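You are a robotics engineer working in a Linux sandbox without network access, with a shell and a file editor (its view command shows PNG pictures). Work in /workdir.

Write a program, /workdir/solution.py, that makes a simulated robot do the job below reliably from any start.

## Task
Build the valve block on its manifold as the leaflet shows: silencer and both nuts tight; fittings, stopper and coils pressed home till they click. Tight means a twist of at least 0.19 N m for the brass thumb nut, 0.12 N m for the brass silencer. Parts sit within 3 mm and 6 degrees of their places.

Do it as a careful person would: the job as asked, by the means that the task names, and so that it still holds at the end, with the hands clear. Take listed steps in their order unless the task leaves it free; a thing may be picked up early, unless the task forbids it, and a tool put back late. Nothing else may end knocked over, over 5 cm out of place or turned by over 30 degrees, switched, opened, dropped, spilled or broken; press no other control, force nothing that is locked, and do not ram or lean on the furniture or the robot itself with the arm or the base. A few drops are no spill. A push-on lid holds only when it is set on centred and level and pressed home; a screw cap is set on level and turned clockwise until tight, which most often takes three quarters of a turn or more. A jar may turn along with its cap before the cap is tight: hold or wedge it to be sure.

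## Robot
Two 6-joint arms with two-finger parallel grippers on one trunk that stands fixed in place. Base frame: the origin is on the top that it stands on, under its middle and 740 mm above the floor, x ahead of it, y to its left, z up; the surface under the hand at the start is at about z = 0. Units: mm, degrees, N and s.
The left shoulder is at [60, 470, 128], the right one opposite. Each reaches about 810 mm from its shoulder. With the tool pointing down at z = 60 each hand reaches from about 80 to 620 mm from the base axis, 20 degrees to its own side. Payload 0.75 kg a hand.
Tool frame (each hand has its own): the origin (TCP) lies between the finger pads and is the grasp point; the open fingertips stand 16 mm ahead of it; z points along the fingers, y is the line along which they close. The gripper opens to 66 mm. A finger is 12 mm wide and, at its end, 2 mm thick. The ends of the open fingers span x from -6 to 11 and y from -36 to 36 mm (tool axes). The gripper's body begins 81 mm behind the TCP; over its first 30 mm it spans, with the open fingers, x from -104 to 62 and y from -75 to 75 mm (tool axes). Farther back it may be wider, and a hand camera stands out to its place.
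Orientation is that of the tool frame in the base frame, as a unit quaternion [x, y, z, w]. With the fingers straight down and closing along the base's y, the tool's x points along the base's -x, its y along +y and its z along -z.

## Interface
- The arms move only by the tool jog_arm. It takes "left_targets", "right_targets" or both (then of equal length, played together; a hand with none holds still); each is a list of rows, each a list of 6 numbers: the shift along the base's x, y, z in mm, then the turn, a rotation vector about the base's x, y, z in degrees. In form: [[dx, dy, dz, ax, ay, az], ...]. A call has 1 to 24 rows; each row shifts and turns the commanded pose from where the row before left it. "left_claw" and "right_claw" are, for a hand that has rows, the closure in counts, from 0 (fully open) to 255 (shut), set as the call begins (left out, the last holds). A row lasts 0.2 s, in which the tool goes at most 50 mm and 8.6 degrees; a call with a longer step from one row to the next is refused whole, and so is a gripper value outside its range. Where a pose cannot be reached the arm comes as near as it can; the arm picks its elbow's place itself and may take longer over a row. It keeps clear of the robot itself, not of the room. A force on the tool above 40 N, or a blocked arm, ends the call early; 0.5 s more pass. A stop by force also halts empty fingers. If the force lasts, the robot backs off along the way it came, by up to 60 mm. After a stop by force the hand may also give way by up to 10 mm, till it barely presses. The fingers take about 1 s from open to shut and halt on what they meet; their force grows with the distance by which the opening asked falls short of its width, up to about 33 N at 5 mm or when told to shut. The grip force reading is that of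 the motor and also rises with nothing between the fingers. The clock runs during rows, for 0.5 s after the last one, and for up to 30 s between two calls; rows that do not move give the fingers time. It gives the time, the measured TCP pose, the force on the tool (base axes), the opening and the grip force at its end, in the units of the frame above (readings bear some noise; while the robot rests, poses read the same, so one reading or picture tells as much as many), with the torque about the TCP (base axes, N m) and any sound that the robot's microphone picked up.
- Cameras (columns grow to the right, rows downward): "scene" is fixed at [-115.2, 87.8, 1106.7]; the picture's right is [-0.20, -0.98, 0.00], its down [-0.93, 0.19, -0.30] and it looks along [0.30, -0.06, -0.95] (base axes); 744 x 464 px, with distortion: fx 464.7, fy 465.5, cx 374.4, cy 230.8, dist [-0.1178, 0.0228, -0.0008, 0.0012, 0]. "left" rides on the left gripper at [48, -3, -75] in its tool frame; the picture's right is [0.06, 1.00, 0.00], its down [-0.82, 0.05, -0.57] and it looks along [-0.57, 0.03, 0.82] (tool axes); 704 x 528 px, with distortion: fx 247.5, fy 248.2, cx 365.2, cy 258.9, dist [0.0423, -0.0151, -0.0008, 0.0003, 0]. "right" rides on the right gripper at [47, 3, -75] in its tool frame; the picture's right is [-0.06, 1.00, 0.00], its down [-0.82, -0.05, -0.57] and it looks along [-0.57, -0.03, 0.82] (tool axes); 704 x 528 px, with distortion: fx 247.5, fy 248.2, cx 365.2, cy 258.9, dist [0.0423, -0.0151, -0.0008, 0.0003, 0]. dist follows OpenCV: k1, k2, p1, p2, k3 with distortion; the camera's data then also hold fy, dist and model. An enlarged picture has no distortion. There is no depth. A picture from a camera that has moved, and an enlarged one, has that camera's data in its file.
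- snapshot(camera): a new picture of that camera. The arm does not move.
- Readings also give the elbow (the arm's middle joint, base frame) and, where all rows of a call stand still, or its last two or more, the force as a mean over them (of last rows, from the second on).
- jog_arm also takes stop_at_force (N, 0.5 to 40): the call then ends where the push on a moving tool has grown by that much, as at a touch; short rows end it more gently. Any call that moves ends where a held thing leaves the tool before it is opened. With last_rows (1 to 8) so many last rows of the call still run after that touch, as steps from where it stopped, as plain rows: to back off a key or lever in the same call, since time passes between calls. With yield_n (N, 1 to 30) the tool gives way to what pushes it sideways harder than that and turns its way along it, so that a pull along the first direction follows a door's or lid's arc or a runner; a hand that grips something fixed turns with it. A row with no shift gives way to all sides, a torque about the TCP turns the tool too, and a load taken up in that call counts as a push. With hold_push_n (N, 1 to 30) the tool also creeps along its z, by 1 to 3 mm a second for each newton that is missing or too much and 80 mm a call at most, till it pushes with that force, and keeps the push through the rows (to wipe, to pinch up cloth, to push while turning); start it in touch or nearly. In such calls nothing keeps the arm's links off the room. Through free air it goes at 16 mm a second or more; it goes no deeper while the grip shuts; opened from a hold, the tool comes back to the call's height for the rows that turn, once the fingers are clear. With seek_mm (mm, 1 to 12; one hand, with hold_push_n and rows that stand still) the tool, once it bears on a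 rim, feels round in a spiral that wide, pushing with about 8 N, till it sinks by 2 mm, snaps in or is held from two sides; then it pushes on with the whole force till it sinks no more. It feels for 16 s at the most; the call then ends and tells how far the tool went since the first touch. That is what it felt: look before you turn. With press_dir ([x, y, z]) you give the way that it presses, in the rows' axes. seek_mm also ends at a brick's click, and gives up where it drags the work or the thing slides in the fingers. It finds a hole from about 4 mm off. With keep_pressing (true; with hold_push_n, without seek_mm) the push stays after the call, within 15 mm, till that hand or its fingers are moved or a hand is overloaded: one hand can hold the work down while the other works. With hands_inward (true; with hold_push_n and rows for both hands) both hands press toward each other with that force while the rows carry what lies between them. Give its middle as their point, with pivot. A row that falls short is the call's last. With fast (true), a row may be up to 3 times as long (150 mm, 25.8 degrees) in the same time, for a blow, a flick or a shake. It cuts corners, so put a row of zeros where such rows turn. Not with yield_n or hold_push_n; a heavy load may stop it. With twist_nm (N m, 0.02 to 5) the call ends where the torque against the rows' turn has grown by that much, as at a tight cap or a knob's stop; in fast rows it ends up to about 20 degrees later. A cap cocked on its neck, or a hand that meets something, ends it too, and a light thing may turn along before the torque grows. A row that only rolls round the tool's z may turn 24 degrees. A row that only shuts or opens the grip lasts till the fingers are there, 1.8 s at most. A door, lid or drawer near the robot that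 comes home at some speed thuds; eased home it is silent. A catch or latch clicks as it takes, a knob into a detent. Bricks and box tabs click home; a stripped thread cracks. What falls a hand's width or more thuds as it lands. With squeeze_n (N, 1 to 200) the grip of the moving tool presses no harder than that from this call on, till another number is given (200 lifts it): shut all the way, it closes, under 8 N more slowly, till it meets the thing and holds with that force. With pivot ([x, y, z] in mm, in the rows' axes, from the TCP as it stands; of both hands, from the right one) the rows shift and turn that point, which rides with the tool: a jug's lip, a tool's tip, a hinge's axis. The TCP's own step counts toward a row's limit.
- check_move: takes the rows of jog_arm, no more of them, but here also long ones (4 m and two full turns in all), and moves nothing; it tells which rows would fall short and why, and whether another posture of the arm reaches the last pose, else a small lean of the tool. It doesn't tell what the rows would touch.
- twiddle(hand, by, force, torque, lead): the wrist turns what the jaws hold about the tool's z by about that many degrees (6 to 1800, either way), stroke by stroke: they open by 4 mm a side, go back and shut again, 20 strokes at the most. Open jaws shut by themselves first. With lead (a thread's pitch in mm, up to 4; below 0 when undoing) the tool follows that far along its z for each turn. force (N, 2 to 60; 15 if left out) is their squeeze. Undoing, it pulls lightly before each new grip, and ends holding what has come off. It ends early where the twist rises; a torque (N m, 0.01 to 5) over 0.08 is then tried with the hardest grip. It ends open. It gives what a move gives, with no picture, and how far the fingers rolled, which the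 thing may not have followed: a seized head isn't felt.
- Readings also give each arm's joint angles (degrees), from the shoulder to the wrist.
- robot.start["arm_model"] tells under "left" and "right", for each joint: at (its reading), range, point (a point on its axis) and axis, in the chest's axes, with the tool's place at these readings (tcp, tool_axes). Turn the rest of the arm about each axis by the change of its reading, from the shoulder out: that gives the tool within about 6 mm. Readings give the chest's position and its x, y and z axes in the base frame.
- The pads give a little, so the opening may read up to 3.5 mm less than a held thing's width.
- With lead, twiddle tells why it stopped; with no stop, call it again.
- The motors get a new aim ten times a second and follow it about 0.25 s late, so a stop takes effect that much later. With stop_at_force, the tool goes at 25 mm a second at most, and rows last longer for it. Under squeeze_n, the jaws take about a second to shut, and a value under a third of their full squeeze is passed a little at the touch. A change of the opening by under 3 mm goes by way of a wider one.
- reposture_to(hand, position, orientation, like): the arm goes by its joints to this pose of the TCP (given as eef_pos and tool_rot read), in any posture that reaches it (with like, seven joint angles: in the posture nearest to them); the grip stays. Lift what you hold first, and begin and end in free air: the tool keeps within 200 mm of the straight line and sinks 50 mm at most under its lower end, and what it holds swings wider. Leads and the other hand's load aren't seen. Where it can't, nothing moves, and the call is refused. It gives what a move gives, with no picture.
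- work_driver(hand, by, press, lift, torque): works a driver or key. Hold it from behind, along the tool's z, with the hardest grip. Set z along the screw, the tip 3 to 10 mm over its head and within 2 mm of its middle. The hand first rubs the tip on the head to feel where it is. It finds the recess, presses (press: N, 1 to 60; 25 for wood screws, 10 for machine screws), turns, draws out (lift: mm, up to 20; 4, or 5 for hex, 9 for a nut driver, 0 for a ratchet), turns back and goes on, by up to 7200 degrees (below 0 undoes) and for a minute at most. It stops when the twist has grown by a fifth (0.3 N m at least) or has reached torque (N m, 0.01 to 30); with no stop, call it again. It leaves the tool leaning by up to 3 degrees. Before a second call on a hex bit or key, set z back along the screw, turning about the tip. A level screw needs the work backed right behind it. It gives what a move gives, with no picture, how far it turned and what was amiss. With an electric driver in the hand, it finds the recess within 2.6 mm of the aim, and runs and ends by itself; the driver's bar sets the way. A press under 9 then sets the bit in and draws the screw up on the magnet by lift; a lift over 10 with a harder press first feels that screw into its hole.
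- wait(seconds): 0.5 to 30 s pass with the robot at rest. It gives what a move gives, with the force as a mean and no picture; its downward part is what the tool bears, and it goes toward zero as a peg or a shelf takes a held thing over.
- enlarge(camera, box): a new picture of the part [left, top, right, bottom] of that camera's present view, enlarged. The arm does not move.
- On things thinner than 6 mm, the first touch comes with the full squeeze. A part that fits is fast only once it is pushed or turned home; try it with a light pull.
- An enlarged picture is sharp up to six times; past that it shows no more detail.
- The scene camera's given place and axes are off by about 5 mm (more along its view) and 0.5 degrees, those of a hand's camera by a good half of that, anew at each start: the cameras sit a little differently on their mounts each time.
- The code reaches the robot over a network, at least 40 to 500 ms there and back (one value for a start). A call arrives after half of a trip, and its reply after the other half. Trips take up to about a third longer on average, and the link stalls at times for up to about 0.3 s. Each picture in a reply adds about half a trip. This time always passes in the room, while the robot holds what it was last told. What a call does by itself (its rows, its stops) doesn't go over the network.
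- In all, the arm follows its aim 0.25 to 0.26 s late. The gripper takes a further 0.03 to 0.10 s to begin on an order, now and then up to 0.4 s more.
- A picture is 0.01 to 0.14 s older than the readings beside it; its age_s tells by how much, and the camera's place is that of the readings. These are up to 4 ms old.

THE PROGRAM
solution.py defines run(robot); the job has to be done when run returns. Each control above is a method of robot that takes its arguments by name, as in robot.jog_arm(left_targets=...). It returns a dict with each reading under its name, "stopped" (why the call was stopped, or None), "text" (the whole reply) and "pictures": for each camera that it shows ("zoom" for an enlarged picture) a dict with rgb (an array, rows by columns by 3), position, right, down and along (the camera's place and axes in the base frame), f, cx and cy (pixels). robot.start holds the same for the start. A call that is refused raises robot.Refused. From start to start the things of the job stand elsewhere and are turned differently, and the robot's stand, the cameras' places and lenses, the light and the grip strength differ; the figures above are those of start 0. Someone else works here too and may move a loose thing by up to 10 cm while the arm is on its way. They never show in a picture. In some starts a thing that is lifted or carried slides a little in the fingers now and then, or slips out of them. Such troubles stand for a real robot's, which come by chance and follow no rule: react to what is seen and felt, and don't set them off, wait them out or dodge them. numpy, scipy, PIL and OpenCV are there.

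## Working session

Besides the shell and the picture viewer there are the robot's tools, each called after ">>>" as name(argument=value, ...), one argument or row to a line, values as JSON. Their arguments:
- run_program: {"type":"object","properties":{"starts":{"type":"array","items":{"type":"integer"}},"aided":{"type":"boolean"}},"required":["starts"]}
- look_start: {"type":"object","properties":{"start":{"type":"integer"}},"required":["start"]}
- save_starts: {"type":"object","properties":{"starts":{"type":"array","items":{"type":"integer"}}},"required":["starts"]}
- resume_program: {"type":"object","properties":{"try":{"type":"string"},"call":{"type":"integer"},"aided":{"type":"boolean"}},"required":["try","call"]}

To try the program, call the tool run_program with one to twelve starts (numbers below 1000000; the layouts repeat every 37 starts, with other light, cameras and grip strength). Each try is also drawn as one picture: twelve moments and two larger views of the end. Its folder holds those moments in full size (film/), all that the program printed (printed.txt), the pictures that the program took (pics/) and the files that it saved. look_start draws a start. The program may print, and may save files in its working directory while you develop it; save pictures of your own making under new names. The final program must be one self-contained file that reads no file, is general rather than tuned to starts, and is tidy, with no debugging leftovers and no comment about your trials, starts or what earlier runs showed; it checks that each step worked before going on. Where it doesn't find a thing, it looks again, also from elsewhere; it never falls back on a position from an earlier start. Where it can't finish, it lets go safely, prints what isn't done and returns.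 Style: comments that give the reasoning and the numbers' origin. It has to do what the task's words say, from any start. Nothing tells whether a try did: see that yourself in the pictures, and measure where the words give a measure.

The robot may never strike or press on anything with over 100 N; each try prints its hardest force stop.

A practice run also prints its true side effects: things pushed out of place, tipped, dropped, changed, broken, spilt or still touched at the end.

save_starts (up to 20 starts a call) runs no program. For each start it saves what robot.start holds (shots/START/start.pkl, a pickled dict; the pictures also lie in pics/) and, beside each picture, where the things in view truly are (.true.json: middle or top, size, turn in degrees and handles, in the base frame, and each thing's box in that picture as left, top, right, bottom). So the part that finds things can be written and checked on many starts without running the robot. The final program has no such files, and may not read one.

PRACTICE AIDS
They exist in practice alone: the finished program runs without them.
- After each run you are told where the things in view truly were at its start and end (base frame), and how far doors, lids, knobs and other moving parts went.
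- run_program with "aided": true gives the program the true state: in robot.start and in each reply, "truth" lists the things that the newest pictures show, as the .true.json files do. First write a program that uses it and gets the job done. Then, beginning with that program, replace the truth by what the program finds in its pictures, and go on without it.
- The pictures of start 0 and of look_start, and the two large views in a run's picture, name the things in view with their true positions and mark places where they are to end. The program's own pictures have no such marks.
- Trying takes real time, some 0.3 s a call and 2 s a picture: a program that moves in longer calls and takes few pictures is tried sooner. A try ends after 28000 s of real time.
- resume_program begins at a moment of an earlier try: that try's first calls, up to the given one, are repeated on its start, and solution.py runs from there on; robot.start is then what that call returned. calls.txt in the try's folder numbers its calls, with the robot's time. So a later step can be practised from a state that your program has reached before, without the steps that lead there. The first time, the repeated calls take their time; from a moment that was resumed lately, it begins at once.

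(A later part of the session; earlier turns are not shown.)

```bash
cd /workdir; cat runs/038_start303/notes.txt | grep -v "  try\|blob" | cut -c1-160 | tail -22; cat src/a_geometry.py src/b_arm.py
```

```text
c7 t898 cpu5 pinpoint blanking block 0.57 0.29 @(269.5 150.8 11.9 h-96 t90) [-1.44  0.9  -0.12 -0.2   0.01 -0.02]
c10 t904 cpu5 gripped blanking block [-0.09  0.2   0.28] 55.00 27.00
c13 t910 cpu5 in hand blanking block 0.78 340 [ 1.07  0.85  0.1  -0.04  1.57  0.19] 55.00
c18 t917 cpu5 set down blanking block [-0.38  2.06  0.16  0.4   0.04 -0.15]
c22 t922 cpu7 == blanking block blanking block @(121.5 188.9 10.9 h-150 t90) left lean 55.00 w 56 cost 55.27 @(110.0 -180.0 0.0 h150 t0)
c25 t926 cpu7 pinpoint blanking block 0.70 0.57 @(120.0 188.8 11.3 h-150 t90) [-0.91  1.25  0.34 -0.1  -0.22 -0.03]
c28 t933 cpu7 gripped blanking block [ 1.42  0.44 -0.79] 55.50 27.30
c33 t943 cpu8 in hand blanking block 0.70 438 [-0.17  0.27  2.36 -0.59  0.57 -0.72] 55.60
c38 t950 cpu8 set down blanking block [ 0.07  0.81 -1.51  0.36 -0.32  0.27]
c42 t955 cpu8 == blanking block blanking block @(110.0 -179.4 0.0 h150 t0) right lean 0.00 w 56 cost 4.71 home
c47 t967 cpu8 pinpoint blanking block 0.67 0.76 @(107.1 -173.5 0.8 h149 t0) [ 5.47 -3.6   0.81 -0.42 -0.16 -0.82]
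c50 t973 cpu9 gripped blanking block [ 0.56 -0.6   0.58] 55.30 26.50
c53 t979 cpu9 in hand blanking block 0.84 409 [-0.07 -0.06  0.47  0.08  0.9   0.17] 55.30
c53 t979 cpu9 sight 0.85 99 [ 0.22 -0.1   0.49  0.09  0.4  -0.  ]
c55 t984 cpu9 centred [ 0.25  0.44 10.68  0.31  0.33  0.2 ]
c57 t986 cpu9 felt True [-0.48 -0.25 -0.27 -0.73  0.99  0.13] tool [0.25 0.48 0.01] 0 [-0.2  0.1  3.3]
c57 t986 cpu9 sunk [-0.48 -0.25 -0.27 -0.73  0.99  0.13]
c58 t986 cpu9 in hand blanking block 0.80 342 [-0.02 -0.03  0.03 -0.42 -0.53 -0.32] 55.30
c58 t986 cpu9 before release [-0.2   0.2  -0.27 -0.15  1.54  0.45]
c58 t986 cpu9 pressed True [-0.2   0.2  -0.27 -0.15  1.54  0.45] 
c63 t993 cpu9 sight 0.88 116 [ 0.16 -0.02  0.06  0.04  0.43  0.  ]
c63 t993 cpu9 height blanking block 0.80 401 0.00 [ 0.54 -0.25 -0.09 -0.08  0.26  0.34]
import collections
import functools
import itertools
import re

import cv2
import numpy as np
from scipy.ndimage import maximum_filter1d
from scipy.optimize import least_squares
from scipy.spatial import ConvexHull, cKDTree
from scipy.spatial.transform import Rotation

# ----------------------------------------------------------------------------------------------
# Geometry. Lengths are mm, angles degrees; a pose is a 4x4 matrix.
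# ----------------------------------------------------------------------------------------------

RAD = np.pi / 180
EX, EY, EZ = np.eye(3)
DOWN = np.diag([-1.0, 1.0, -1.0])  # the tool pointing straight down, closing along the base's y


class Trouble(Exception):
    """A step did not work; the message says what was seen or felt."""


class Dropped(Trouble):
    """The fingers have shut on nothing."""


class Changed(Trouble):
    """Things are not where the plan took them to be."""


class Missing(Trouble):
    """A part is nowhere to be seen."""


def vec(*values):
    return np.array(values, float)


def norm(v):
    return float(np.linalg.norm(v))


def unit(v):
    return v / np.maximum(np.linalg.norm(v, axis=-1, keepdims=True), 1e-9)


def rot(rotvec):
    return cv2.Rodrigues(np.asarray(rotvec, float) * RAD)[0]


def turn_of(R):
    return cv2.Rodrigues(np.ascontiguousarray(R[:3, :3]))[0].ravel() / RAD


def quat_matrix(q):
    x, y, z, w = unit(np.asarray(q, float))
    K = np.array([[0, -z, y], [z, 0, -x], [-y, x, 0]])
    return np.eye(3) + 2 * w * K + 2 * K @ K


def pose(p=(0, 0, 0), R=None):
    T = np.eye(4)
    T[:3, 3] = p
    if R is not None:
        T[:3, :3] = R
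    return T


def inv(T):
    return pose(-T[:3, :3].T @ T[:3, 3], T[:3, :3].T)


def carry(T, points):
    return np.asarray(points, float) @ T[:3, :3].T + T[:3, 3]


def shifted(T, shift):
    return pose(T[:3, 3] + shift, T[:3, :3])


def altered(T, change):
    """T after a shift and a turn about its own origin, both given along its own axes."""
    return T @ pose(change[:3], rot(change[3:]))


def change_between(A, B):
    """The change for which altered(A, change) is B."""
    D = inv(A) @ B
    return np.r_[D[:3, 3], turn_of(D)]


def step_between(A, B):
    """The shift and turn from A to B along the outer frame's axes, as in a row of jog_arm."""
    return np.r_[B[:3, 3] - A[:3, 3], turn_of(B[:3, :3] @ A[:3, :3].T)]


def angle_between(a, b):
    return float(np.arccos(np.clip(unit(a) @ unit(b), -1, 1)) / RAD)


def tilt_of(T):
    return angle_between(T[:3, 2], EZ)


def swing(a, b):
    """The smallest rotation that takes direction a to direction b."""
    return rot(unit(np.cross(a, b)) * angle_between(a, b))


def heading(v):
    return float(np.arctan2(v[1], v[0]) / RAD)


def wrap(angle):
    return (angle + 180) % 360 - 180


def around(point, radius):
    """The corners of a flat box about a point."""
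    return point + np.array(list(itertools.product((-1, 1), (-1, 1), (-0.3, 0.3)))) * radius


# ----------------------------------------------------------------------------------------------
# The arms
# ----------------------------------------------------------------------------------------------

# The joints are waist, shoulder, elbow, forearm roll, wrist pitch and wrist roll. Each acts as a
# spring with dry friction. These figures were measured by comparing commands with readings.
STICK = vec(0.27, 0.54, 0.43, 0.17, 0.14, 0.29)  # degrees by which a moving joint trails
SOFTNESS = vec(0.3, 0.24, 0.29, 1.5, 1.5, 2.0)  # degrees a joint yields per N m
SAG = vec(0.75, 0.53, 0.57) / 300  # degrees per mm of level upper arm / forearm / forearm (elbow)
OPEN = 66.0  # the gripper's full opening
TIP = 16.0  # the fingertips stand this far ahead of the TCP


class Chain:
    """Kinematics of an arm with a spherical wrist. Each link lies along its own x axis."""

    AXES = (2, 1, 1, 0, 1, 0)
    TOOL = np.array([[0.0, 0, 1], [0, 1, 0], [-1, 0, 0]])

    def __init__(self, start, hand):
        model = start["arm_model"][hand]
        chest = pose(start["chest position"], np.transpose(start["chest axes"]))
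        real = [0, 1, 3, 4, 5, 6]  # the model's third joint is a dummy
        points = carry(chest, model["point"])[real]
        axes = (np.array(model["axis"]) @ chest[:3, :3].T)[real]
        self.first = chest @ pose(model["tcp"], rot(turn_of(np.transpose(model["tool_axes"]))))
        self.shoulder = points[1]
        self.upper, self.fore = norm(points[2] - points[1]), norm(points[4] - points[2])
        self.palm = norm(self.first[:3, 3] - points[4])
        self.start = self.solve(self.first)
        self.sign = np.sign((self.forward(self.start)[2] * axes).sum(1))
        self.real, self.at = real, np.array(model["at"])[real]
        ends = self.start[:, None] + self.sign[:, None] * (np.array(model["range"])[real] - self.at[:, None])
        self.low, self.high = ends.min(1), ends.max(1)

    def from_readings(self, angles):
        return self.start + self.sign * (np.array(angles)[self.real] - self.at)

    def forward(self, q):
        """The tool's pose, and a point on each joint's axis and that axis."""
        R, p, points, axes = np.eye(3), self.shoulder, [], []
        for axis, angle, length in zip(self.AXES, q, (0, self.upper, self.fore, 0, 0, self.palm)):
            points.append(p)
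            axes.append(R[:, axis])
            R = R @ rot(np.eye(3)[axis] * angle)
            p = p + R[:, 0] * length
        return pose(p, R @ self.TOOL), np.array(points), np.array(axes)

    def jacobian(self, q, point=None):
        """Shift (mm) of a point that rides with the tool, and the tool's turn, per joint degree."""
        T, points, axes = self.forward(q)
        point = T[:3, 3] if point is None else point
        return np.vstack([np.cross(axes, point - points).T * RAD, axes.T])

    def solve(self, T):
        """The elbow-up joint angles for a tool pose or an array of them; NaN beyond the arm's length."""
        upper, fore = self.upper, self.fore
        wrist = T[..., :3, 3] - self.palm * T[..., :3, 2] - self.shoulder
        span = np.linalg.norm(wrist, axis=-1)
        span = np.where((abs(upper - fore) + 1 < span) & (span < upper + fore), span, np.nan)
        waist = np.arctan2(wrist[..., 1], wrist[..., 0])
        shoulder = -np.arcsin(wrist[..., 2] / span) - np.arccos((upper ** 2 + span ** 2 - fore ** 2) / (2 * upper * span))
        elbow = np.arccos((span ** 2 - upper ** 2 - fore ** 2) / (2 * upper * fore))
        cw, sw, cp, sp = np.cos(waist), np.sin(waist), np.cos(shoulder + elbow), np.sin(shoulder + elbow)
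        forearm = np.stack([cw * cp, sw * cp, -sp, -sw, cw, 0 * sp, cw * sp, sw * sp, cp], -1)
        W = forearm.reshape(*span.shape, 3, 3) @ T[..., :3, :3] @ self.TOOL.T  # what the wrist must turn
        return np.stack([waist, shoulder, elbow, np.arctan2(W[..., 1, 0], -W[..., 2, 0]),
                         np.arccos(np.clip(W[..., 0, 0], -1, 1)), np.arctan2(W[..., 0, 1], W[..., 0, 2])], -1) / RAD

    def droop(self, q):
        """What gravity does to shoulder and elbow: it grows with the links' level lengths."""
        upper, fore = self.upper * np.cos(q[1] * RAD), self.fore * np.cos((q[1] + q[2]) * RAD)
        return vec(0, SAG[0] * upper + SAG[1] * fore, SAG[2] * fore, 0, 0, 0)


class Arm:
    """One arm, moved by its joints so that friction, sag and the motors' offsets are made up for.

    q is what the motors read; aim is what they are told. The true pose is that of q + offset.
    """

    def __init__(self, robot, hand):
        self.robot, self.hand = robot, hand
        self.side = 1 if hand == "left" else -1
        self.chain = Chain(robot.start, hand)
        self.offset = np.zeros(6)
        self.given_mount = inv(self.chain.first) @ camera_pose(robot.start["pictures"][hand])
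        self.mount = self.given_mount.copy()
        self.q = self.chain.start.copy()
        self.aim = self.q - self.chain.droop(self.q)
        self.unsure = 2.5  # mm by which the controller's own aim may differ from that
        self.reply = robot.start
        self.opening = OPEN
        self.claw = 0
        self.why = ""  # the reason for the last stop
        self.sounds = ""
        self.held, self.hold, self.width = None, None, None  # the part in the fingers, its pose in the tool, its width

    # What the readings say

    def true_pose(self, q=None, offset=None):
        q = self.q if q is None else q
        offset = self.offset if offset is None else offset
        return self.chain.forward(q + offset)[0]

    def joints_for(self, T):
        """The readings at which the tool is truly at T."""
        return self.chain.solve(T) - self.offset

    def margin(self, q):
        """Degrees to the nearest joint limit; a nearly straight elbow or wrist counts as one."""
        low = np.maximum(self.chain.low, (-360, -360, 14, -360, 12, -360))
        return np.nan_to_num(np.minimum(q - low, self.chain.high - q).min(-1), nan=-1.0)

    def read(self, reply):
        """Blend joint angles and tool pose, each rounded in its own way, into one reading."""
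        self.reply = reply
        q = self.chain.from_readings(reply[self.hand + "_joint angles"])
        told = pose(reply[self.hand + "_eef_pos"], quat_matrix(reply[self.hand + "_tool_rot"]))
        weight = 1 / vec(0.06, 0.06, 0.06, 0.04, 0.04, 0.04)
        A = np.vstack([self.chain.jacobian(q) * weight[:, None], np.eye(6) / 0.03])
        b = np.r_[step_between(self.chain.forward(q)[0], told) * weight, np.zeros(6)]
        self.q = q + np.linalg.lstsq(A, b, rcond=None)[0]
        self.opening = reply[self.hand + "_opening"]
        self.sounds += reply.get("heard", "")
        self.force = np.array(reply[self.hand + "_wrist_force"])
        self.torque = np.array(reply[self.hand + "_ft_torque"])

    def read_camera(self, picture):
        """A picture tells where the arm has crept to since the last reading."""
        self.q = self.chain.solve(camera_pose(picture) @ inv(self.given_mount))

    def load(self, tool):
        """The solids that the hand holds, as (solid, pose), with the tool at the given pose."""
        return [(solid, tool @ self.hold) for solid in self.held.shape.solids] if self.held else []

    def bodies(self):
        """The upper arm, the forearm and the hand, as (solid, pose)."""
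        T, points, _ = self.chain.forward(self.q + self.offset)
        links = [(LINK, pose(a, swing(EZ, b - a))) for a, b in (points[1:3], points[2:5:2])]
        return links + fingers_at(T, self.opening) + [(box, T) for box in HAND_BODY]

    def find_aim(self):
        """After a call that moved the aim by itself, get it back from the motors' torques."""
        _, points, axes = self.chain.forward(self.q)
        torques = np.r_[np.cross(axes, points[4] - points)[:3] @ self.force / 1000, axes[3:] @ self.torque]
        self.aim, self.unsure = self.q - self.chain.droop(self.q) - SOFTNESS * torques, 6.0

    def correct_aim(self, errors, slid):
        """Joints that slid a good way end where they were led, give or take 0.35 degrees; the rest is the aim's error.

        The controller adds up steps of the tool, so that error is a pose and not a set of joint angles.
        """
        doubt = np.linalg.inv(self.chain.jacobian(self.aim)) * self.unsure * vec(1, 1, 1, 0.1, 0.1, 0.1)
        share = np.linalg.solve(doubt[slid].T @ doubt[slid] + 0.35 ** 2 * np.eye(6), doubt[slid].T @ np.clip(errors[slid], -1.5, 1.5))
        self.aim, self.unsure = self.aim + doubt @ share, max(1.0, 0.8 * self.unsure)

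    # Motion

    def rest_aim(self, q):
        """The aim under which the joints bear no friction at q, and so do not creep."""
        return q - self.chain.droop(q)

    def push_aim(self, q, force, point=None):
        """The extra aim that makes the tool exert this force at a point, and no torque there."""
        return SOFTNESS * (self.chain.jacobian(q, point)[:3].T @ force) / RAD / 1000

    def play(self, rows):
        """One call of jog_arm; tells whether it ran to its end."""
        self.read(self.robot.jog_arm(**{self.hand + "_targets": [[round(float(v), 3) for v in row] for row in rows],
                                        self.hand + "_claw": self.claw}))
        done = not self.reply["stopped"] and "out of reach" not in self.reply["text"]
        if not done:
            self.why = self.reply["stopped"] or "the pose is out of its reach"
            self.read(self.robot.wait(seconds=1.0))  # time for emptied fingers to shut
            self.find_aim()
        if self.held and self.opening < 4:
            raise Dropped("the %s slipped out of the fingers" % self.held.name)
        return done

    def send(self, aims):
        """Play joint aims, one a row; steps too long for one row are split."""
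        rows = []
        for aim in aims:
            whole = step_between(self.chain.forward(self.aim)[0], self.chain.forward(aim)[0])
            count = int(max(norm(whole[:3]) / 44, norm(whole[3:]) / 7.8)) + 1  # limits: 50 mm, 8.6 deg
            stops = [self.chain.forward(self.aim + (aim - self.aim) * k / count)[0] for k in range(count + 1)]
            rows += [step_between(a, b) for a, b in zip(stops, stops[1:])]
            self.aim = aim
        return all(self.play(part) for part in np.array_split(np.array(rows), -(-len(rows) // 24)))

    def roll(self, steps):
        """Turn the last joint alone, by these steps of 24 degrees at most. Gives the twist that it then exerts."""
        axis = self.chain.forward(self.aim)[0][:3, 2]
        self.aim = self.aim + vec(0, 0, 0, 0, 0, sum(steps))
        if not self.play([np.r_[0, 0, 0, axis * step] for step in [*steps, 0]]):
            raise Trouble("the %s wrist was stopped: %s" % (self.hand, self.why))
        return -self.torque @ axis

    def allows(self, stops, first=0):
        """Whether the controller, which keeps the arm off the robot's body, would let it go through these readings.

        Only the way from the stop of the index first on is judged.
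        """
        aims, count = [self.aim, *map(self.rest_aim, stops)], 24 // len(stops)
        path = [self.aim] + [q for a, b in zip(aims, aims[1:]) for q in np.linspace(a, b, count + 1)[1:]]
        tools = [self.chain.forward(q)[0] for q in path]
        rows = [step_between(a, b).round(3).tolist() for a, b in zip(tools, tools[1:])]
        text = self.robot.check_move(**{self.hand + "_targets": rows})["text"]
        return all(int(row) <= first * count for row in re.findall(r"\d+", text.split("(")[0]))

    def follow(self, path):
        """Go through joint readings in free air. Each joint is led by as much as it will trail."""
        aims, before, lead = [], self.q, np.zeros(6)
        for q in path:
            lead = np.where(abs(q - before) > 0.02, np.sign(q - before), lead)
            aims.append(self.rest_aim(q) + STICK * lead)
            before = q
        start, goal = self.q, path[-1]
        done = self.send(aims + [aims[-1], self.rest_aim(goal)])
        if done:
            self.correct_aim(self.q - goal, (abs(goal - start) > 1.0) & (abs(self.q - start) > 1.0))
        return done

    def sweep(self, start, goal, pace=40.0):
        """Joint readings from start to goal, pace mm (or 7 degrees) apart."""
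        whole = step_between(self.true_pose(start), self.true_pose(goal))
        count = int(np.ceil(max(norm(whole[:3]) / pace, norm(whole[3:]) / 7, abs(goal - start).max() / 10)))
        return [start + (goal - start) * (k + 1) / count for k in range(count)] or [goal]

    def line(self, T, pace):
        """Move straight to the true pose T, by pace mm a row."""
        start = self.true_pose()
        whole = step_between(start, T)
        count = int(max(norm(whole[:3]) / pace, norm(whole[3:]) / 7)) + 1
        path = [self.joints_for(pose(start[:3, 3] + whole[:3] * k / count, rot(whole[3:] * k / count) @ start[:3, :3]))
                for k in range(1, count + 1)]
        if np.isnan(path).any():
            raise Trouble("a straight move leaves the %s arm's reach" % self.hand)
        if not self.follow(path):
            raise Trouble("the %s arm was stopped: %s" % (self.hand, self.why))

    def rise(self, height):
        """Go straight up by so much, or as far as the arm reaches."""
        for lift in np.arange(height, 4, -5.0):
            if self.margin(self.joints_for(shifted(self.true_pose(), EZ * lift))) > -0.99:
                return self.line(shifted(self.true_pose(), EZ * lift), 12)

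    def set_claw(self, opening):
        self.claw = int(round(np.clip(255 * (1 - opening / OPEN), 0, 255)))

    def grip(self, opening):
        self.set_claw(opening)
        self.send([self.aim])


def camera_pose(picture):
    axes = np.transpose([picture["right"], picture["down"], picture["along"]])
    return pose(picture["position"], rot(turn_of(axes)))
```

```bash
cd /workdir; cat src/c_shapes.py; cat tools/build.py
```

```text
# ----------------------------------------------------------------------------------------------
# Shapes, as unions of convex solids. Sizes were measured in enlarged pictures.
# ----------------------------------------------------------------------------------------------

def ring(radius, z, count, x=0.0, y=0.0):
    a = (np.arange(count) + 0.5) * 2 * np.pi / count
    return np.c_[x + radius * np.cos(a), y + radius * np.sin(a), np.full(count, float(z))]


def ring_edge(radius, z, spacing, x=0.0, y=0.0):
    """Points of a level circle, and its direction at each."""
    points = ring(radius, z, max(10, int(2 * np.pi * radius / spacing)), x, y)
    return points, np.cross(EZ, unit(points - (x, y, z)))


def straight_edge(a, b, spacing):
    count = max(2, int(norm(b - a) / spacing))
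    return a + (b - a) * (np.arange(count)[:, None] + 0.5) / count, np.tile(unit(b - a), (count, 1))


class Solid:
    """A convex solid, kept as its corners and its faces' planes."""

    def __init__(self, corners, colour=None):
        self.corners, self.colour = np.array(corners, float), colour
        self.planes = np.unique(ConvexHull(self.corners).equations.round(5), axis=0)
        self.middle, self.low, self.high = self.corners.mean(0), self.corners.min(0), self.corners.max(0)
        self.radius = np.linalg.norm(self.corners - self.middle, axis=1).max()

    def distance(self, points):
        """How far points lie outside (exact before a face, too small before an edge)."""
        return (points @ self.planes[:, :3].T + self.planes[:, 3]).max(-1)

    def crossing(self, points, ends, grow=0.0):
        """The shares of the ways from points to ends at which they enter the solid and leave it; reversed for a miss."""
        start = points @ self.planes[:, :3].T + self.planes[:, 3] - grow
        rate = ends @ self.planes[:, :3].T + self.planes[:, 3] - grow - start
        rate = np.where(abs(rate) < 1e-9, 1e-9, rate)
        cut = -start / rate
        return np.where(rate < 0, cut, 0).max(1, initial=0), np.where(rate > 0, cut, 1).min(1, initial=1)

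    def hides(self, points, eye, grow):
        """Whether the solid, grown by so much, lies between each point and the eye."""
        return np.less(*self.crossing(points, eye, grow))

    def edges(self, eye, spacing):
        return []


class Box(Solid):
    def __init__(self, x, y, z, colour=None):
        super().__init__(list(itertools.product(x, y, z)), colour)
        self.ends = np.array([x, y, z], float)

    def edges(self, eye, spacing):
        facing = np.c_[eye < self.ends[:, 0], eye > self.ends[:, 1]]
        found = []
        for along, i, j in itertools.product(range(3), (0, 1), (0, 1)):
            first, second = (along + 1) % 3, (along + 2) % 3
            if facing[first, i] or facing[second, j]:
                ends = np.zeros((2, 3))
                ends[:, along], ends[:, first], ends[:, second] = self.ends[along], self.ends[first, i], self.ends[second, j]
                found.append(straight_edge(*ends, spacing))
        return found

    def surface(self, spacing):
        grid = np.stack(np.meshgrid(*[np.linspace(a, b, int((b - a) / spacing) + 2) for a, b in self.ends]), -1)
        grid = grid.reshape(-1, 3)
        return grid[self.distance(grid) > -1e-6]


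class Round(Solid):
    """An upright cylinder or cone."""

    def __init__(self, radius, z, colour=None, top_radius=None, x=0.0, y=0.0):
        self.radii, self.z, self.at = (radius, top_radius or radius), z, (x, y)
        super().__init__(np.vstack([ring(r, h, 20, x, y) for r, h in zip(self.radii, z)]), colour)

    def edges(self, eye, spacing):
        found = [ring_edge(r, h, spacing, *self.at) for r, h in zip(self.radii, self.z)]
        # The sides' outline lies where a plane through the eye touches the cone.
        away = eye[:2] - self.at
        widening = (self.radii[1] - self.radii[0]) / (self.z[1] - self.z[0])
        share = (self.radii[0] + widening * (eye[2] - self.z[0])) / max(norm(away), 1e-6)
        for sign in (-1, 1) if abs(share) < 0.9 else ():
            a = heading(away) * RAD + sign * np.arccos(share)
            ends = [vec(self.at[0] + r * np.cos(a), self.at[1] + r * np.sin(a), h) for r, h in zip(self.radii, self.z)]
            found.append(straight_edge(*ends, spacing))
        return found

    def surface(self, spacing):
        count = int((self.z[1] - self.z[0]) / spacing) + 2
        rings = [ring_edge(r, h, spacing, *self.at)[0]
                 for r, h in zip(np.linspace(*self.radii, count), np.linspace(*self.z, count))]
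        return np.vstack(rings + [[[*self.at, h] for h in self.z]])


class Shape:
    """Solids and the circles (x, y, z, radius) that show on them. Upright, it stands on z = 0."""

    def __init__(self, solids, circles=(), spacing=4.0):
        self.solids, self.circles = solids, circles
        self.corners = np.vstack([s.corners for s in solids])
        self.middle = (self.corners.min(0) + self.corners.max(0)) / 2
        self.radius = np.linalg.norm(self.corners - self.middle, axis=1).max()
        self.height = self.corners[:, 2].max()
        self.skin = np.vstack([s.surface(spacing) for s in solids])
        self.colours = sorted({s.colour for s in solids} - {None})

    def bottom(self, T):
        return carry(T, self.corners)[:, 2].min()

    def top(self):
        """The height of the face over its origin."""
        return max(solid.high[2] for solid in self.solids if solid.distance(EZ * solid.middle[2]) < 0)

    def resting(self, R):
        """The pose, turned by R, that rests on z = 0 with its middle over the origin."""
        return pose((*-(R @ self.middle)[:2], -(self.corners @ R[2]).min()), R)

    def edges(self, eye, spacing):
        """Points and directions of the edges that an eye sees, all in the shape's own frame."""
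        found = [edge for solid in self.solids for edge in solid.edges(eye, spacing)]
        found += [ring_edge(r, z, spacing * 0.7, x, y) for x, y, z, r in self.circles]
        points, directions = (np.vstack(part) for part in zip(*found))
        seen = ~np.any([solid.hides(points, eye, -0.2) for solid in self.solids], 0)
        return points[seen], directions[seen]


# The manifold's frame has its origin on the top face, in the middle of the rows of ports.
DECK = 26.0  # height of that face over the table
STATIONS = (63.0, 21.0, -21.0, -63.0)  # y of the four valves, from the left
FRONT = -48.0  # x of the holes for silencer, fittings and stopper
EXHAUST = 102.0  # y of the silencer's hole
POSTS = ((-12.0, 100.0), (-12.0, -100.0))
STEM = 16.0  # x of a valve's stem
MANIFOLD_FACE = Shape([Box((-66, 36), (-118, 118), (-DECK, 0))],
                      [(x, y, 0, 3.25) for x in (-9, 0, 9) for y in STATIONS]
                      + [(FRONT, y, 0, 4.05) for y in STATIONS] + [(FRONT, EXHAUST, 0, 5.1)], 6.0)
MANIFOLD_TOP = Box((-62, 32), (-114, 114), (-0.1, 0))
MANIFOLD_PINS = Shape([Round(2.5, (0, 15), x=x, y=y) for x in (-20, 20) for y in STATIONS]
                      + [Round(r, z, x=x, y=y) for x, y in POSTS for r, z in ((7, (0, 36)), (2.9, (36, 59.5)))], spacing=3.0)
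MANIFOLD_TABS = [Box((-27, -3), y, (-DECK, 8 - DECK)) for y in ((118, 138), (-138, -118))]
MANIFOLD = Shape(MANIFOLD_FACE.solids + MANIFOLD_PINS.solids + MANIFOLD_TABS, MANIFOLD_FACE.circles, 3.0)
MANIFOLD_MARKS = Shape(MANIFOLD_FACE.solids + MANIFOLD_PINS.solids, MANIFOLD_FACE.circles)
MAST_FOOT = Shape([Round(52, (0, 54)), Round(42, (54, 108))], spacing=8.0)
MAST = Shape([Round(24, (0, 900))], spacing=12.0)
MAST_POSE = pose((0, 0, 95), rot(EY * -18))
ARM_BASE = Shape([Round(106, (0, 12)), Round(80, (12, 160))], spacing=8.0)
# The leaflet is an A3 sheet on a stand that leans back by 30 degrees; its frame is on the table.
LEAFLET = Shape([Box((-1, 0), (-210, 210), (0, 297))], spacing=100.0)
LEAFLET_LEAN = pose((0, 0, 7), rot(EY * 30))
STAND = Shape([Box((-8, 12), (-219, 219), (-6, 307))], spacing=10.0)
STAND_FOOT = Shape([Box((0, 175), (-219, 219), (0, 12))], spacing=12.0)


class Kind:
    """A kind of part.

    grips lists how fingers can take it: the heading of the closing axis, the width across that,
    the spots that the pads may lie on, and the lowest height for the fingertips.
    turns are the turns about its upright axis that leave it the same; tumbles are the other ways
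    in which it can come to rest, as turns from upright; tipped are turns from which it falls upright,
    well short of its balance (70 degrees for a seal, 61 for the strap).
    """

    def __init__(self, name, shape, grips, turns, tumbles=(), tipped=()):
        self.name, self.shape, self.grips, self.turns = name, shape, grips, turns
        self.round = len(turns) > 2
        self.spins = np.array([pose(R=rot(EZ * turn)) for turn in turns])
        self.rests = [shape.resting(rot(turn)) for turn in [(0, 0, 0), *tumbles]]
        self.tipped = [shape.resting(rot(turn)) for turn in tipped]


def valve(name, colour):
    # It is 56 by 22 by 28, but the body's edges are rounded and so show 0.2 mm further in.
    # The white one has no stem, and where its bare metal base lies uppermost that looks white too.
    blank = colour == "white"
    solids = [Box((-27.9, 27.9), (-10.9, 10.9), (0, 10), colour if blank else None), Box((-27.8, 27.8), (-10.8, 10.8), (10, 27.8), colour)]
    stem = [] if blank else [Round(4.5, (27.8, 44.5), x=STEM), Round(4.5, (44.5, 46), None, 3.2, STEM)]
    grips = [(0, 22, [(x, 0, 21) for x in (0, -12, 12)], 12), (90, 56, [(0, 0, 21)], 12)]
    tumbles = [(90, 0, 0), (0, 90, 0)] + ([(-90, 0, 0), (0, -90, 0), (0, 203, 0)] if stem else [(180, 0, 0)])
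    return Kind(name, Shape(solids + stem, [(x, 0, 0, 3.25) for x in (-20, 20)]), grips, (0,) if stem else (0, 180), tumbles)


def turned_part(name, solids, circles, width, height, lowest, tilts=(90, 180)):
    return Kind(name, Shape(solids, circles, 3.0), [(0, width, [(0, 0, height)], lowest)], range(0, 360, 15),
                [(0, tilt, 0) for tilt in tilts])


SILENCER = turned_part("silencer", [Round(4.9, (0, 8), "brass"), Round(11.8, (8, 22), "brass"),
                                    Round(10, (22, 42), "bronze", 8), Round(8, (42, 44), "bronze", 6)], (), 23.6, 17, 11, (100, 180))
FITTING = turned_part("fitting", [Round(3.9, (0, 10)), Round(7.5, (10, 16)), Round(7.5, (16, 32), "blue")],
                      [(0, 0, 32, 2.9)], 15, 23, 17)
STOPPER = turned_part("stopper", [Round(3.9, (0, 10), "red"), Round(7.5, (10, 26), "red"), Round(7.5, (26, 28), "red", 5.7)],
                      (), 15, 18, 11.5)
NUT = turned_part("thumb nut", [Round(7, (0, 6), "brass"), Round(13, (6, 18), "brass")], [(0, 0, 18, 3.3)], 26, 13, 7, (90, 180, 44))
COIL = turned_part("coil", [Round(11, (0, 23.7), "black"), Round(4, (23.7, 25.3), "red")], [(0, 0, 0, 4.7)], 22, 12, 4)
SEAL = Kind("seal", Shape([Box((-27.9, 27.9), (-10.9, 10.9), (0, 8), "orange")], [(x, 0, 8, 3.1) for x in (-20, -9, 0, 9, 20)]),
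            [(0, 22, [(x, 0, 5.5) for x in (0, -10, 10, -18, 18)], 1.5), (90, 56, [(0, 0, 5.5)], 1.5)], (0, 180), [(90, 0, 0)], [(45, 0, 0)])
STRAP = Kind("strap", Shape([Box((-9, 9), (-114, 114), (0, 10), "dark")], [(0, y, 10, 3.4) for y in (-100, 100)]),
             [(90, 18, [(0, y, 7) for y in (0, -12, 12)], 2)], (0, 180), [(0, 90, 0)], [(0, 50, 0)])
RACK = Kind("rack", Shape([Box((-18, 18), (-94, 94), (0, 16), "dark")], [(0, y, 16, 4.2) for y in range(-76, 77, 38)]), [], (0, 180))
SPOT = turned_part("spot", [Round(1, (-10, 0))], (), 0, 0, 0)  # no part: a point to put the fingertips on
BLOCK = valve("blanking block", "white")
VALVES = [valve(colour + " valve", colour) for colour in ("blue", "green", "yellow")] + [BLOCK]


def finger(side):
    """A finger's hull at zero opening: x from, x to, inner and outer y, for four heights z."""
    levels = ((TIP, -5, 7, 0, 2), (0, -11, 13, 1.3, 8.5), (-45, -31, 30, 5, 27), (-73, -33, 27, 6, 28))
    return Solid([(x, side * y, z) for z, x0, x1, y0, y1 in levels for x in (x0, x1) for y in (y0, y1)])


FINGERS = {side: finger(side) for side in (-1, 1)}
# The rest of the hand, with 5 mm to spare all round.
HAND_BODY = (Box((-45, 36), (-82, 82), (-107, -67)),  # the rail of the fingers
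             Box((25, 68), (-17, 17), (-99, -66)),  # the hand's camera
             Box((-122, -35), (-37, 37), (-145, -86)),  # the bracket opposite
             Box((-47, 45), (-45, 45), (-235, -100)))  # the wrist
HAND_CORNERS = np.vstack([box.corners for box in HAND_BODY])
LINK = Round(50, (-40, 340))  # generous for the upper arm and the forearm


def fingers_at(T, opening):
    return [(FINGERS[side], T @ pose((0, side * opening / 2, 0))) for side in FINGERS]
import glob,sys,re
src=''.join(open(f).read() for f in sorted(glob.glob('/workdir/src/*.py')))
open('/workdir/dev/lib.py','w').write(src)
if len(sys.argv)>1 and sys.argv[1]=='final':
    out=''.join(l for l in src.splitlines(True) if not l.rstrip().endswith('# note') and not re.match(r'\s*(self\.)?(cell\.)?note\(',l))
    compile(out,'s','exec');open('/workdir/solution.py','w').write(out)
elif len(sys.argv)>1: open('/workdir/solution.py','w').write(src+'\n\n'+open('/workdir/dev/devtools.py').read()+'\n\n'+open(sys.argv[1]).read())
```

```bash
cd /workdir; cat src/h_feel.py
```

```text
# ----------------------------------------------------------------------------------------------
# Feeling a part into its place
# ----------------------------------------------------------------------------------------------

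SHOULDER = vec(0, 1, 0, 0, 0, 0)
PUSH = 8.0  # N; the joints' friction takes about three of them
GUESSES = np.stack(np.meshgrid(*[np.arange(-4, 4.01, 0.2)] * 2), -1).reshape(-1, 2)  # where a hole may truly be


def swept(a, b):
    """How surely a stroke from a to b falls into a hole at each of the guesses; chamfers catch from about 0.7 mm."""
    along = np.clip((GUESSES - a) @ (b - a) / max((b - a) @ (b - a), 1e-9), 0, 1)
    return np.exp(-((GUESSES - a - along[:, None] * (b - a)) ** 2).sum(1) / 0.7 ** 2)


class Probe:
    """Moves a frame that rides with the tool (hold) toward the pose goal, in touch with things.

    The big joints stick and then jump by millimetres. So the shoulder only bears down, and the
    light wrist joints steer: a millimetre costs them just 0.3 degrees of lean.
    """

    def __init__(self, arm, hold, goal):
        self.arm, self.hold, self.goal = arm, hold, goal
        self.trim = np.zeros(6)  # what the joints' aims have turned out to lack here

    def rest_aim(self, step=0.0):
        return self.arm.rest_aim(self.arm.q + step) + self.trim

    def pose(self):
        return self.arm.true_pose() @ self.hold

    def miss(self):
        return step_between(self.goal, self.pose())

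    def jacobian(self):
        return self.arm.chain.jacobian(self.arm.q + self.arm.offset, self.pose()[:3, 3])

    def sidestep(self, shift, yaw=0.0):
        """The change of the joints for a level shift and a turn about the upright."""
        step, joints = np.zeros(6), [1, 3, 4, 5]
        step[joints] = np.linalg.solve(self.jacobian()[[0, 1, 2, 5]][:, joints], np.r_[shift, 0, yaw])
        return step

    def pushing(self, force):
        arm = self.arm
        return self.rest_aim() + arm.push_aim(arm.q + arm.offset, -EZ * force, self.pose()[:3, 3])

    def send(self, aims):
        if not self.arm.send(aims):
            raise Trouble("the %s arm was stopped: %s" % (self.arm.hand, self.arm.why))

    def push(self, force):
        self.send([self.pushing(force)] * 2)

    def go_over(self, height, pace):
        self.arm.line(shifted(self.goal @ inv(self.hold), EZ * height), pace)

    def centre(self, height, within, yaw_within):
        """Steer so that landing at this height will hit the goal. A dying shake frees the wrist of its friction."""
        for _ in range(3):
            slope, miss = self.jacobian()[:3, 1], self.miss()
            shift = -miss[:2] - slope[:2] * (height - miss[2]) / slope[2]
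            if norm(shift) < within and abs(miss[5]) < yaw_within:
                break
            step = self.sidestep(shift, -miss[5] * (yaw_within < 90)) * (1 - SHOULDER)
            aim, goal, shake = self.rest_aim(step), self.arm.q + step, np.where(step < 0, -1, 1) * vec(0, 0, 0, 0.25, 0.2, 0.3)
            self.send([aim + shake * size * (-1) ** k for k, size in enumerate(np.linspace(1.8, 0.5, 6))] + [aim])
            self.trim += 0.55 * np.clip(goal - self.arm.q, -0.5, 0.5)  # the rest is likelier friction than error

    def land(self, height):
        """Lower the shoulder alone, as if to go 3.5 mm under this height."""
        way = (self.miss()[2] - height + 3.5) / -self.jacobian()[2, 1]
        aim = self.rest_aim() + SHOULDER * STICK
        self.send([aim + SHOULDER * way * share for share in (0, 0.33, 0.66, 1)])

    def wiggle(self, rock):
        """Push while the wrist goes round a shrinking circle and rocks about the upright by so many degrees.

        A part that hangs on a rim, or has found one of its two pins, then slides down.
        """
        aim, turns = self.pushing(PUSH + 2), zip(np.linspace(0, 4 * np.pi, 11), np.linspace(1, 0.5, 11))
        self.send([aim + size * self.sidestep(3 * vec(np.cos(a), np.sin(a)), rock * np.sin(0.75 * a)) for a, size in turns] + [aim])

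    def feel(self, caught, rock):
        """Drag the part to and fro until it sinks under the height caught; tell whether it did.

        Each stroke crosses the likeliest places not yet crossed. The aim runs ahead of the part
        on a leash, whose length adapts to the friction. A part that sinks a little or will not be
        dragged has snagged on something: more dragging would only jam it and tilt the hand.
        """
        spread = (GUESSES ** 2).sum(1) / 2
        belief = np.exp(-spread / 0.9 ** 2) + 0.1 * np.exp(-spread / 1.8 ** 2)  # the cameras' errors, mostly and at worst
        strokes = [length * vec(np.cos(a), np.sin(a)) for a in np.arange(32) * np.pi / 16 for length in (1.5, 2.5, 3.5)]
        leash, drift, snagged = 2.0, np.zeros(2), True
        self.push(PUSH)
        for _ in range(20):
            before = self.miss()
            here = before[:2]
            if before[2] < caught or norm(here) > 6 or norm(before[3:5]) > 4:
                break
            if snagged:
                self.wiggle(rock)
                snagged = False
                self.arm.trace.append(self.miss()[:3])  # note
            else:
                stroke = max(strokes, key=lambda way: belief @ swept(here, here + way) / (3 + norm(way)))
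                aim, step = self.pushing(PUSH), self.sidestep(stroke + unit(stroke) * leash + drift)
                self.send([aim + step * share for share in (0.5, 0.75, 1)])
                short = here + stroke - self.miss()[:2]
                leash, drift = np.clip(leash + 0.5 * short @ unit(stroke), 0.5, 4.5), np.clip(drift + 0.25 * short, -1.5, 1.5)
                belief *= 1 - 0.4 * swept(here, here + stroke)
                snagged = short @ unit(stroke) > 0.75 * norm(stroke)
                self.arm.trace.append((*(here + stroke), *self.miss()[:3]))  # note
            belief *= 1 - 0.8 * swept(here, self.miss()[:2])
            snagged = snagged or self.miss()[2] < before[2] - 0.5
        return self.miss()[2] < caught and norm(self.miss()[:2]) < 6

    def drag(self, way):
        self.push(PUSH)
        aim, step = self.pushing(PUSH), self.sidestep(way + 3 * unit(way))  # the wrist yields by about 3 mm
        self.send([aim + step * share for share in np.linspace(0, 1, 10)])

    def sink(self, height):
        """Go down to this height, upright again, wherever the hole has put the part."""
        miss = self.miss()
        if miss[2] > height + 0.5:
            T = pose(self.goal[:3, 3] + (*miss[:2], height), rot(EZ * miss[5]) @ self.goal[:3, :3])
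            self.arm.line(T @ inv(self.hold), 4)

    def press(self, forces, done):
        """Push ever harder until done(), or until the hand skids."""
        start = self.miss()
        for force in forces:
            if done() or norm((self.miss() - start)[:2]) > 3.5:
                break
            self.push(force)

    def relax(self):
        self.send([self.rest_aim()] * 2)


class Wrench:
    """Screws a part down with the fingers, by strokes of the wrist that begin at the pose home.

    Under the full grip the fingers slip on a tight part at 0.2 to 0.4 N m, which is over what is
    asked and does the thread no harm. But a long or quick slip walks the hand off the part.
    """

    def __init__(self, arm, home, stroke, width, opening):
        self.arm, self.home, self.stroke, self.width, self.opening = arm, home, stroke, width, opening
        self.used, self.anchor = 0.0, None  # the degrees rolled since the fingers shut, and where they did
        self.idle = []  # the twists that the joint's friction alone has shown

    def walked(self):
        return norm((self.arm.true_pose()[:3, 3] - self.anchor)[:2])

    def come_back(self, sideways):
        """Return to the part if the hand is off by so much. The heads are 12 mm high, so height matters less."""
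        back = (self.home - self.arm.true_pose())[:3, 3]
        if norm(back[:2]) > sideways or abs(back[2]) > 4:
            self.arm.line(shifted(self.arm.true_pose(), back), 3)

    def let_go(self):
        self.arm.grip(self.opening)
        self.come_back(2.0)

    def take(self):
        """Begin a stroke. The open hand rolls a little too far back, and shows its friction as it comes forward."""
        if self.used:
            self.let_go()
        count = int(self.used / 22) + 2
        self.idle.append(self.arm.roll([-(self.used + 4) / count] * count + [2, 2]))
        self.come_back(4.0)
        self.arm.grip(0)
        self.used, self.anchor = 0.0, self.arm.true_pose()[:3, 3]
        if not -4.5 < self.arm.opening - self.width < 2.5:
            raise Trouble("the fingers shut to %.0f mm on a part %.0f mm wide" % (self.arm.opening, self.width))

    def turn(self, by, pace):
        """Roll on by up to so many degrees, pace a row. Gives how far it was, and the twist on the part."""
        if not self.idle or self.stroke - self.used < min(by, 8):
            self.take()
        by = min(by, self.stroke - self.used)
        count = int(np.ceil(by / pace))
        self.used += by
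        return by, self.arm.roll([by / count] * count) - np.mean(self.idle[-8:])

    def slip(self):
        """Roll a new grip on by one facet, 30 degrees. Gives the twist at which it slipped; None if the part turned along.

        A part that turns along takes up to 0.1 N m, and the opening stands still. On one that
        is fast, the facets work the fingers and the twist peaks. A reading has 0.03 N m of noise.
        """
        self.take()
        twists, openings = [], {self.arm.opening}
        while len(twists) < 2 or len(twists) < 8 and self.walked() < 4:
            twists.append(self.turn(4, 2)[1])
            openings.add(self.arm.opening)
        peak = np.convolve(twists, (0.5, 0.5), "valid").max()
        self.arm.trace.append(np.round([np.mean(twists), peak, len(openings)], 2))  # note
        return peak if peak > 0.145 and np.mean(twists) > (0.1 if len(openings) > 1 else 0.17) else None

    def screw(self, height, thread):
        """Run a part down from about this height and tighten it. Gives the twist that it took, or None if it never stopped."""
        twists = []
        while height > -2.5:  # the height is seen to about 1 mm
            by, twist = self.turn(*((90, 18) if height > 2.2 else (24, 6)))
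            height -= by / 360 * thread.pitch
            self.arm.trace.append(round(twist, 2))  # note
            if twist > 0.12 or self.walked() > 3:
                for twist in iter(self.slip, None):
                    twists.append(twist)
                    # Each slip creeps the part a degree or two tighter, so a weak grip makes more of them.
                    if len(twists) >= np.interp(np.median(twists) - thread.twist, (0, 0.1), (14, 3)):
                        self.arm.trace.append(np.round([height, *twists], 2))  # note
                        return np.mean(sorted(twists)[-2:])
                height -= 30 / 360 * thread.pitch
        return None
```

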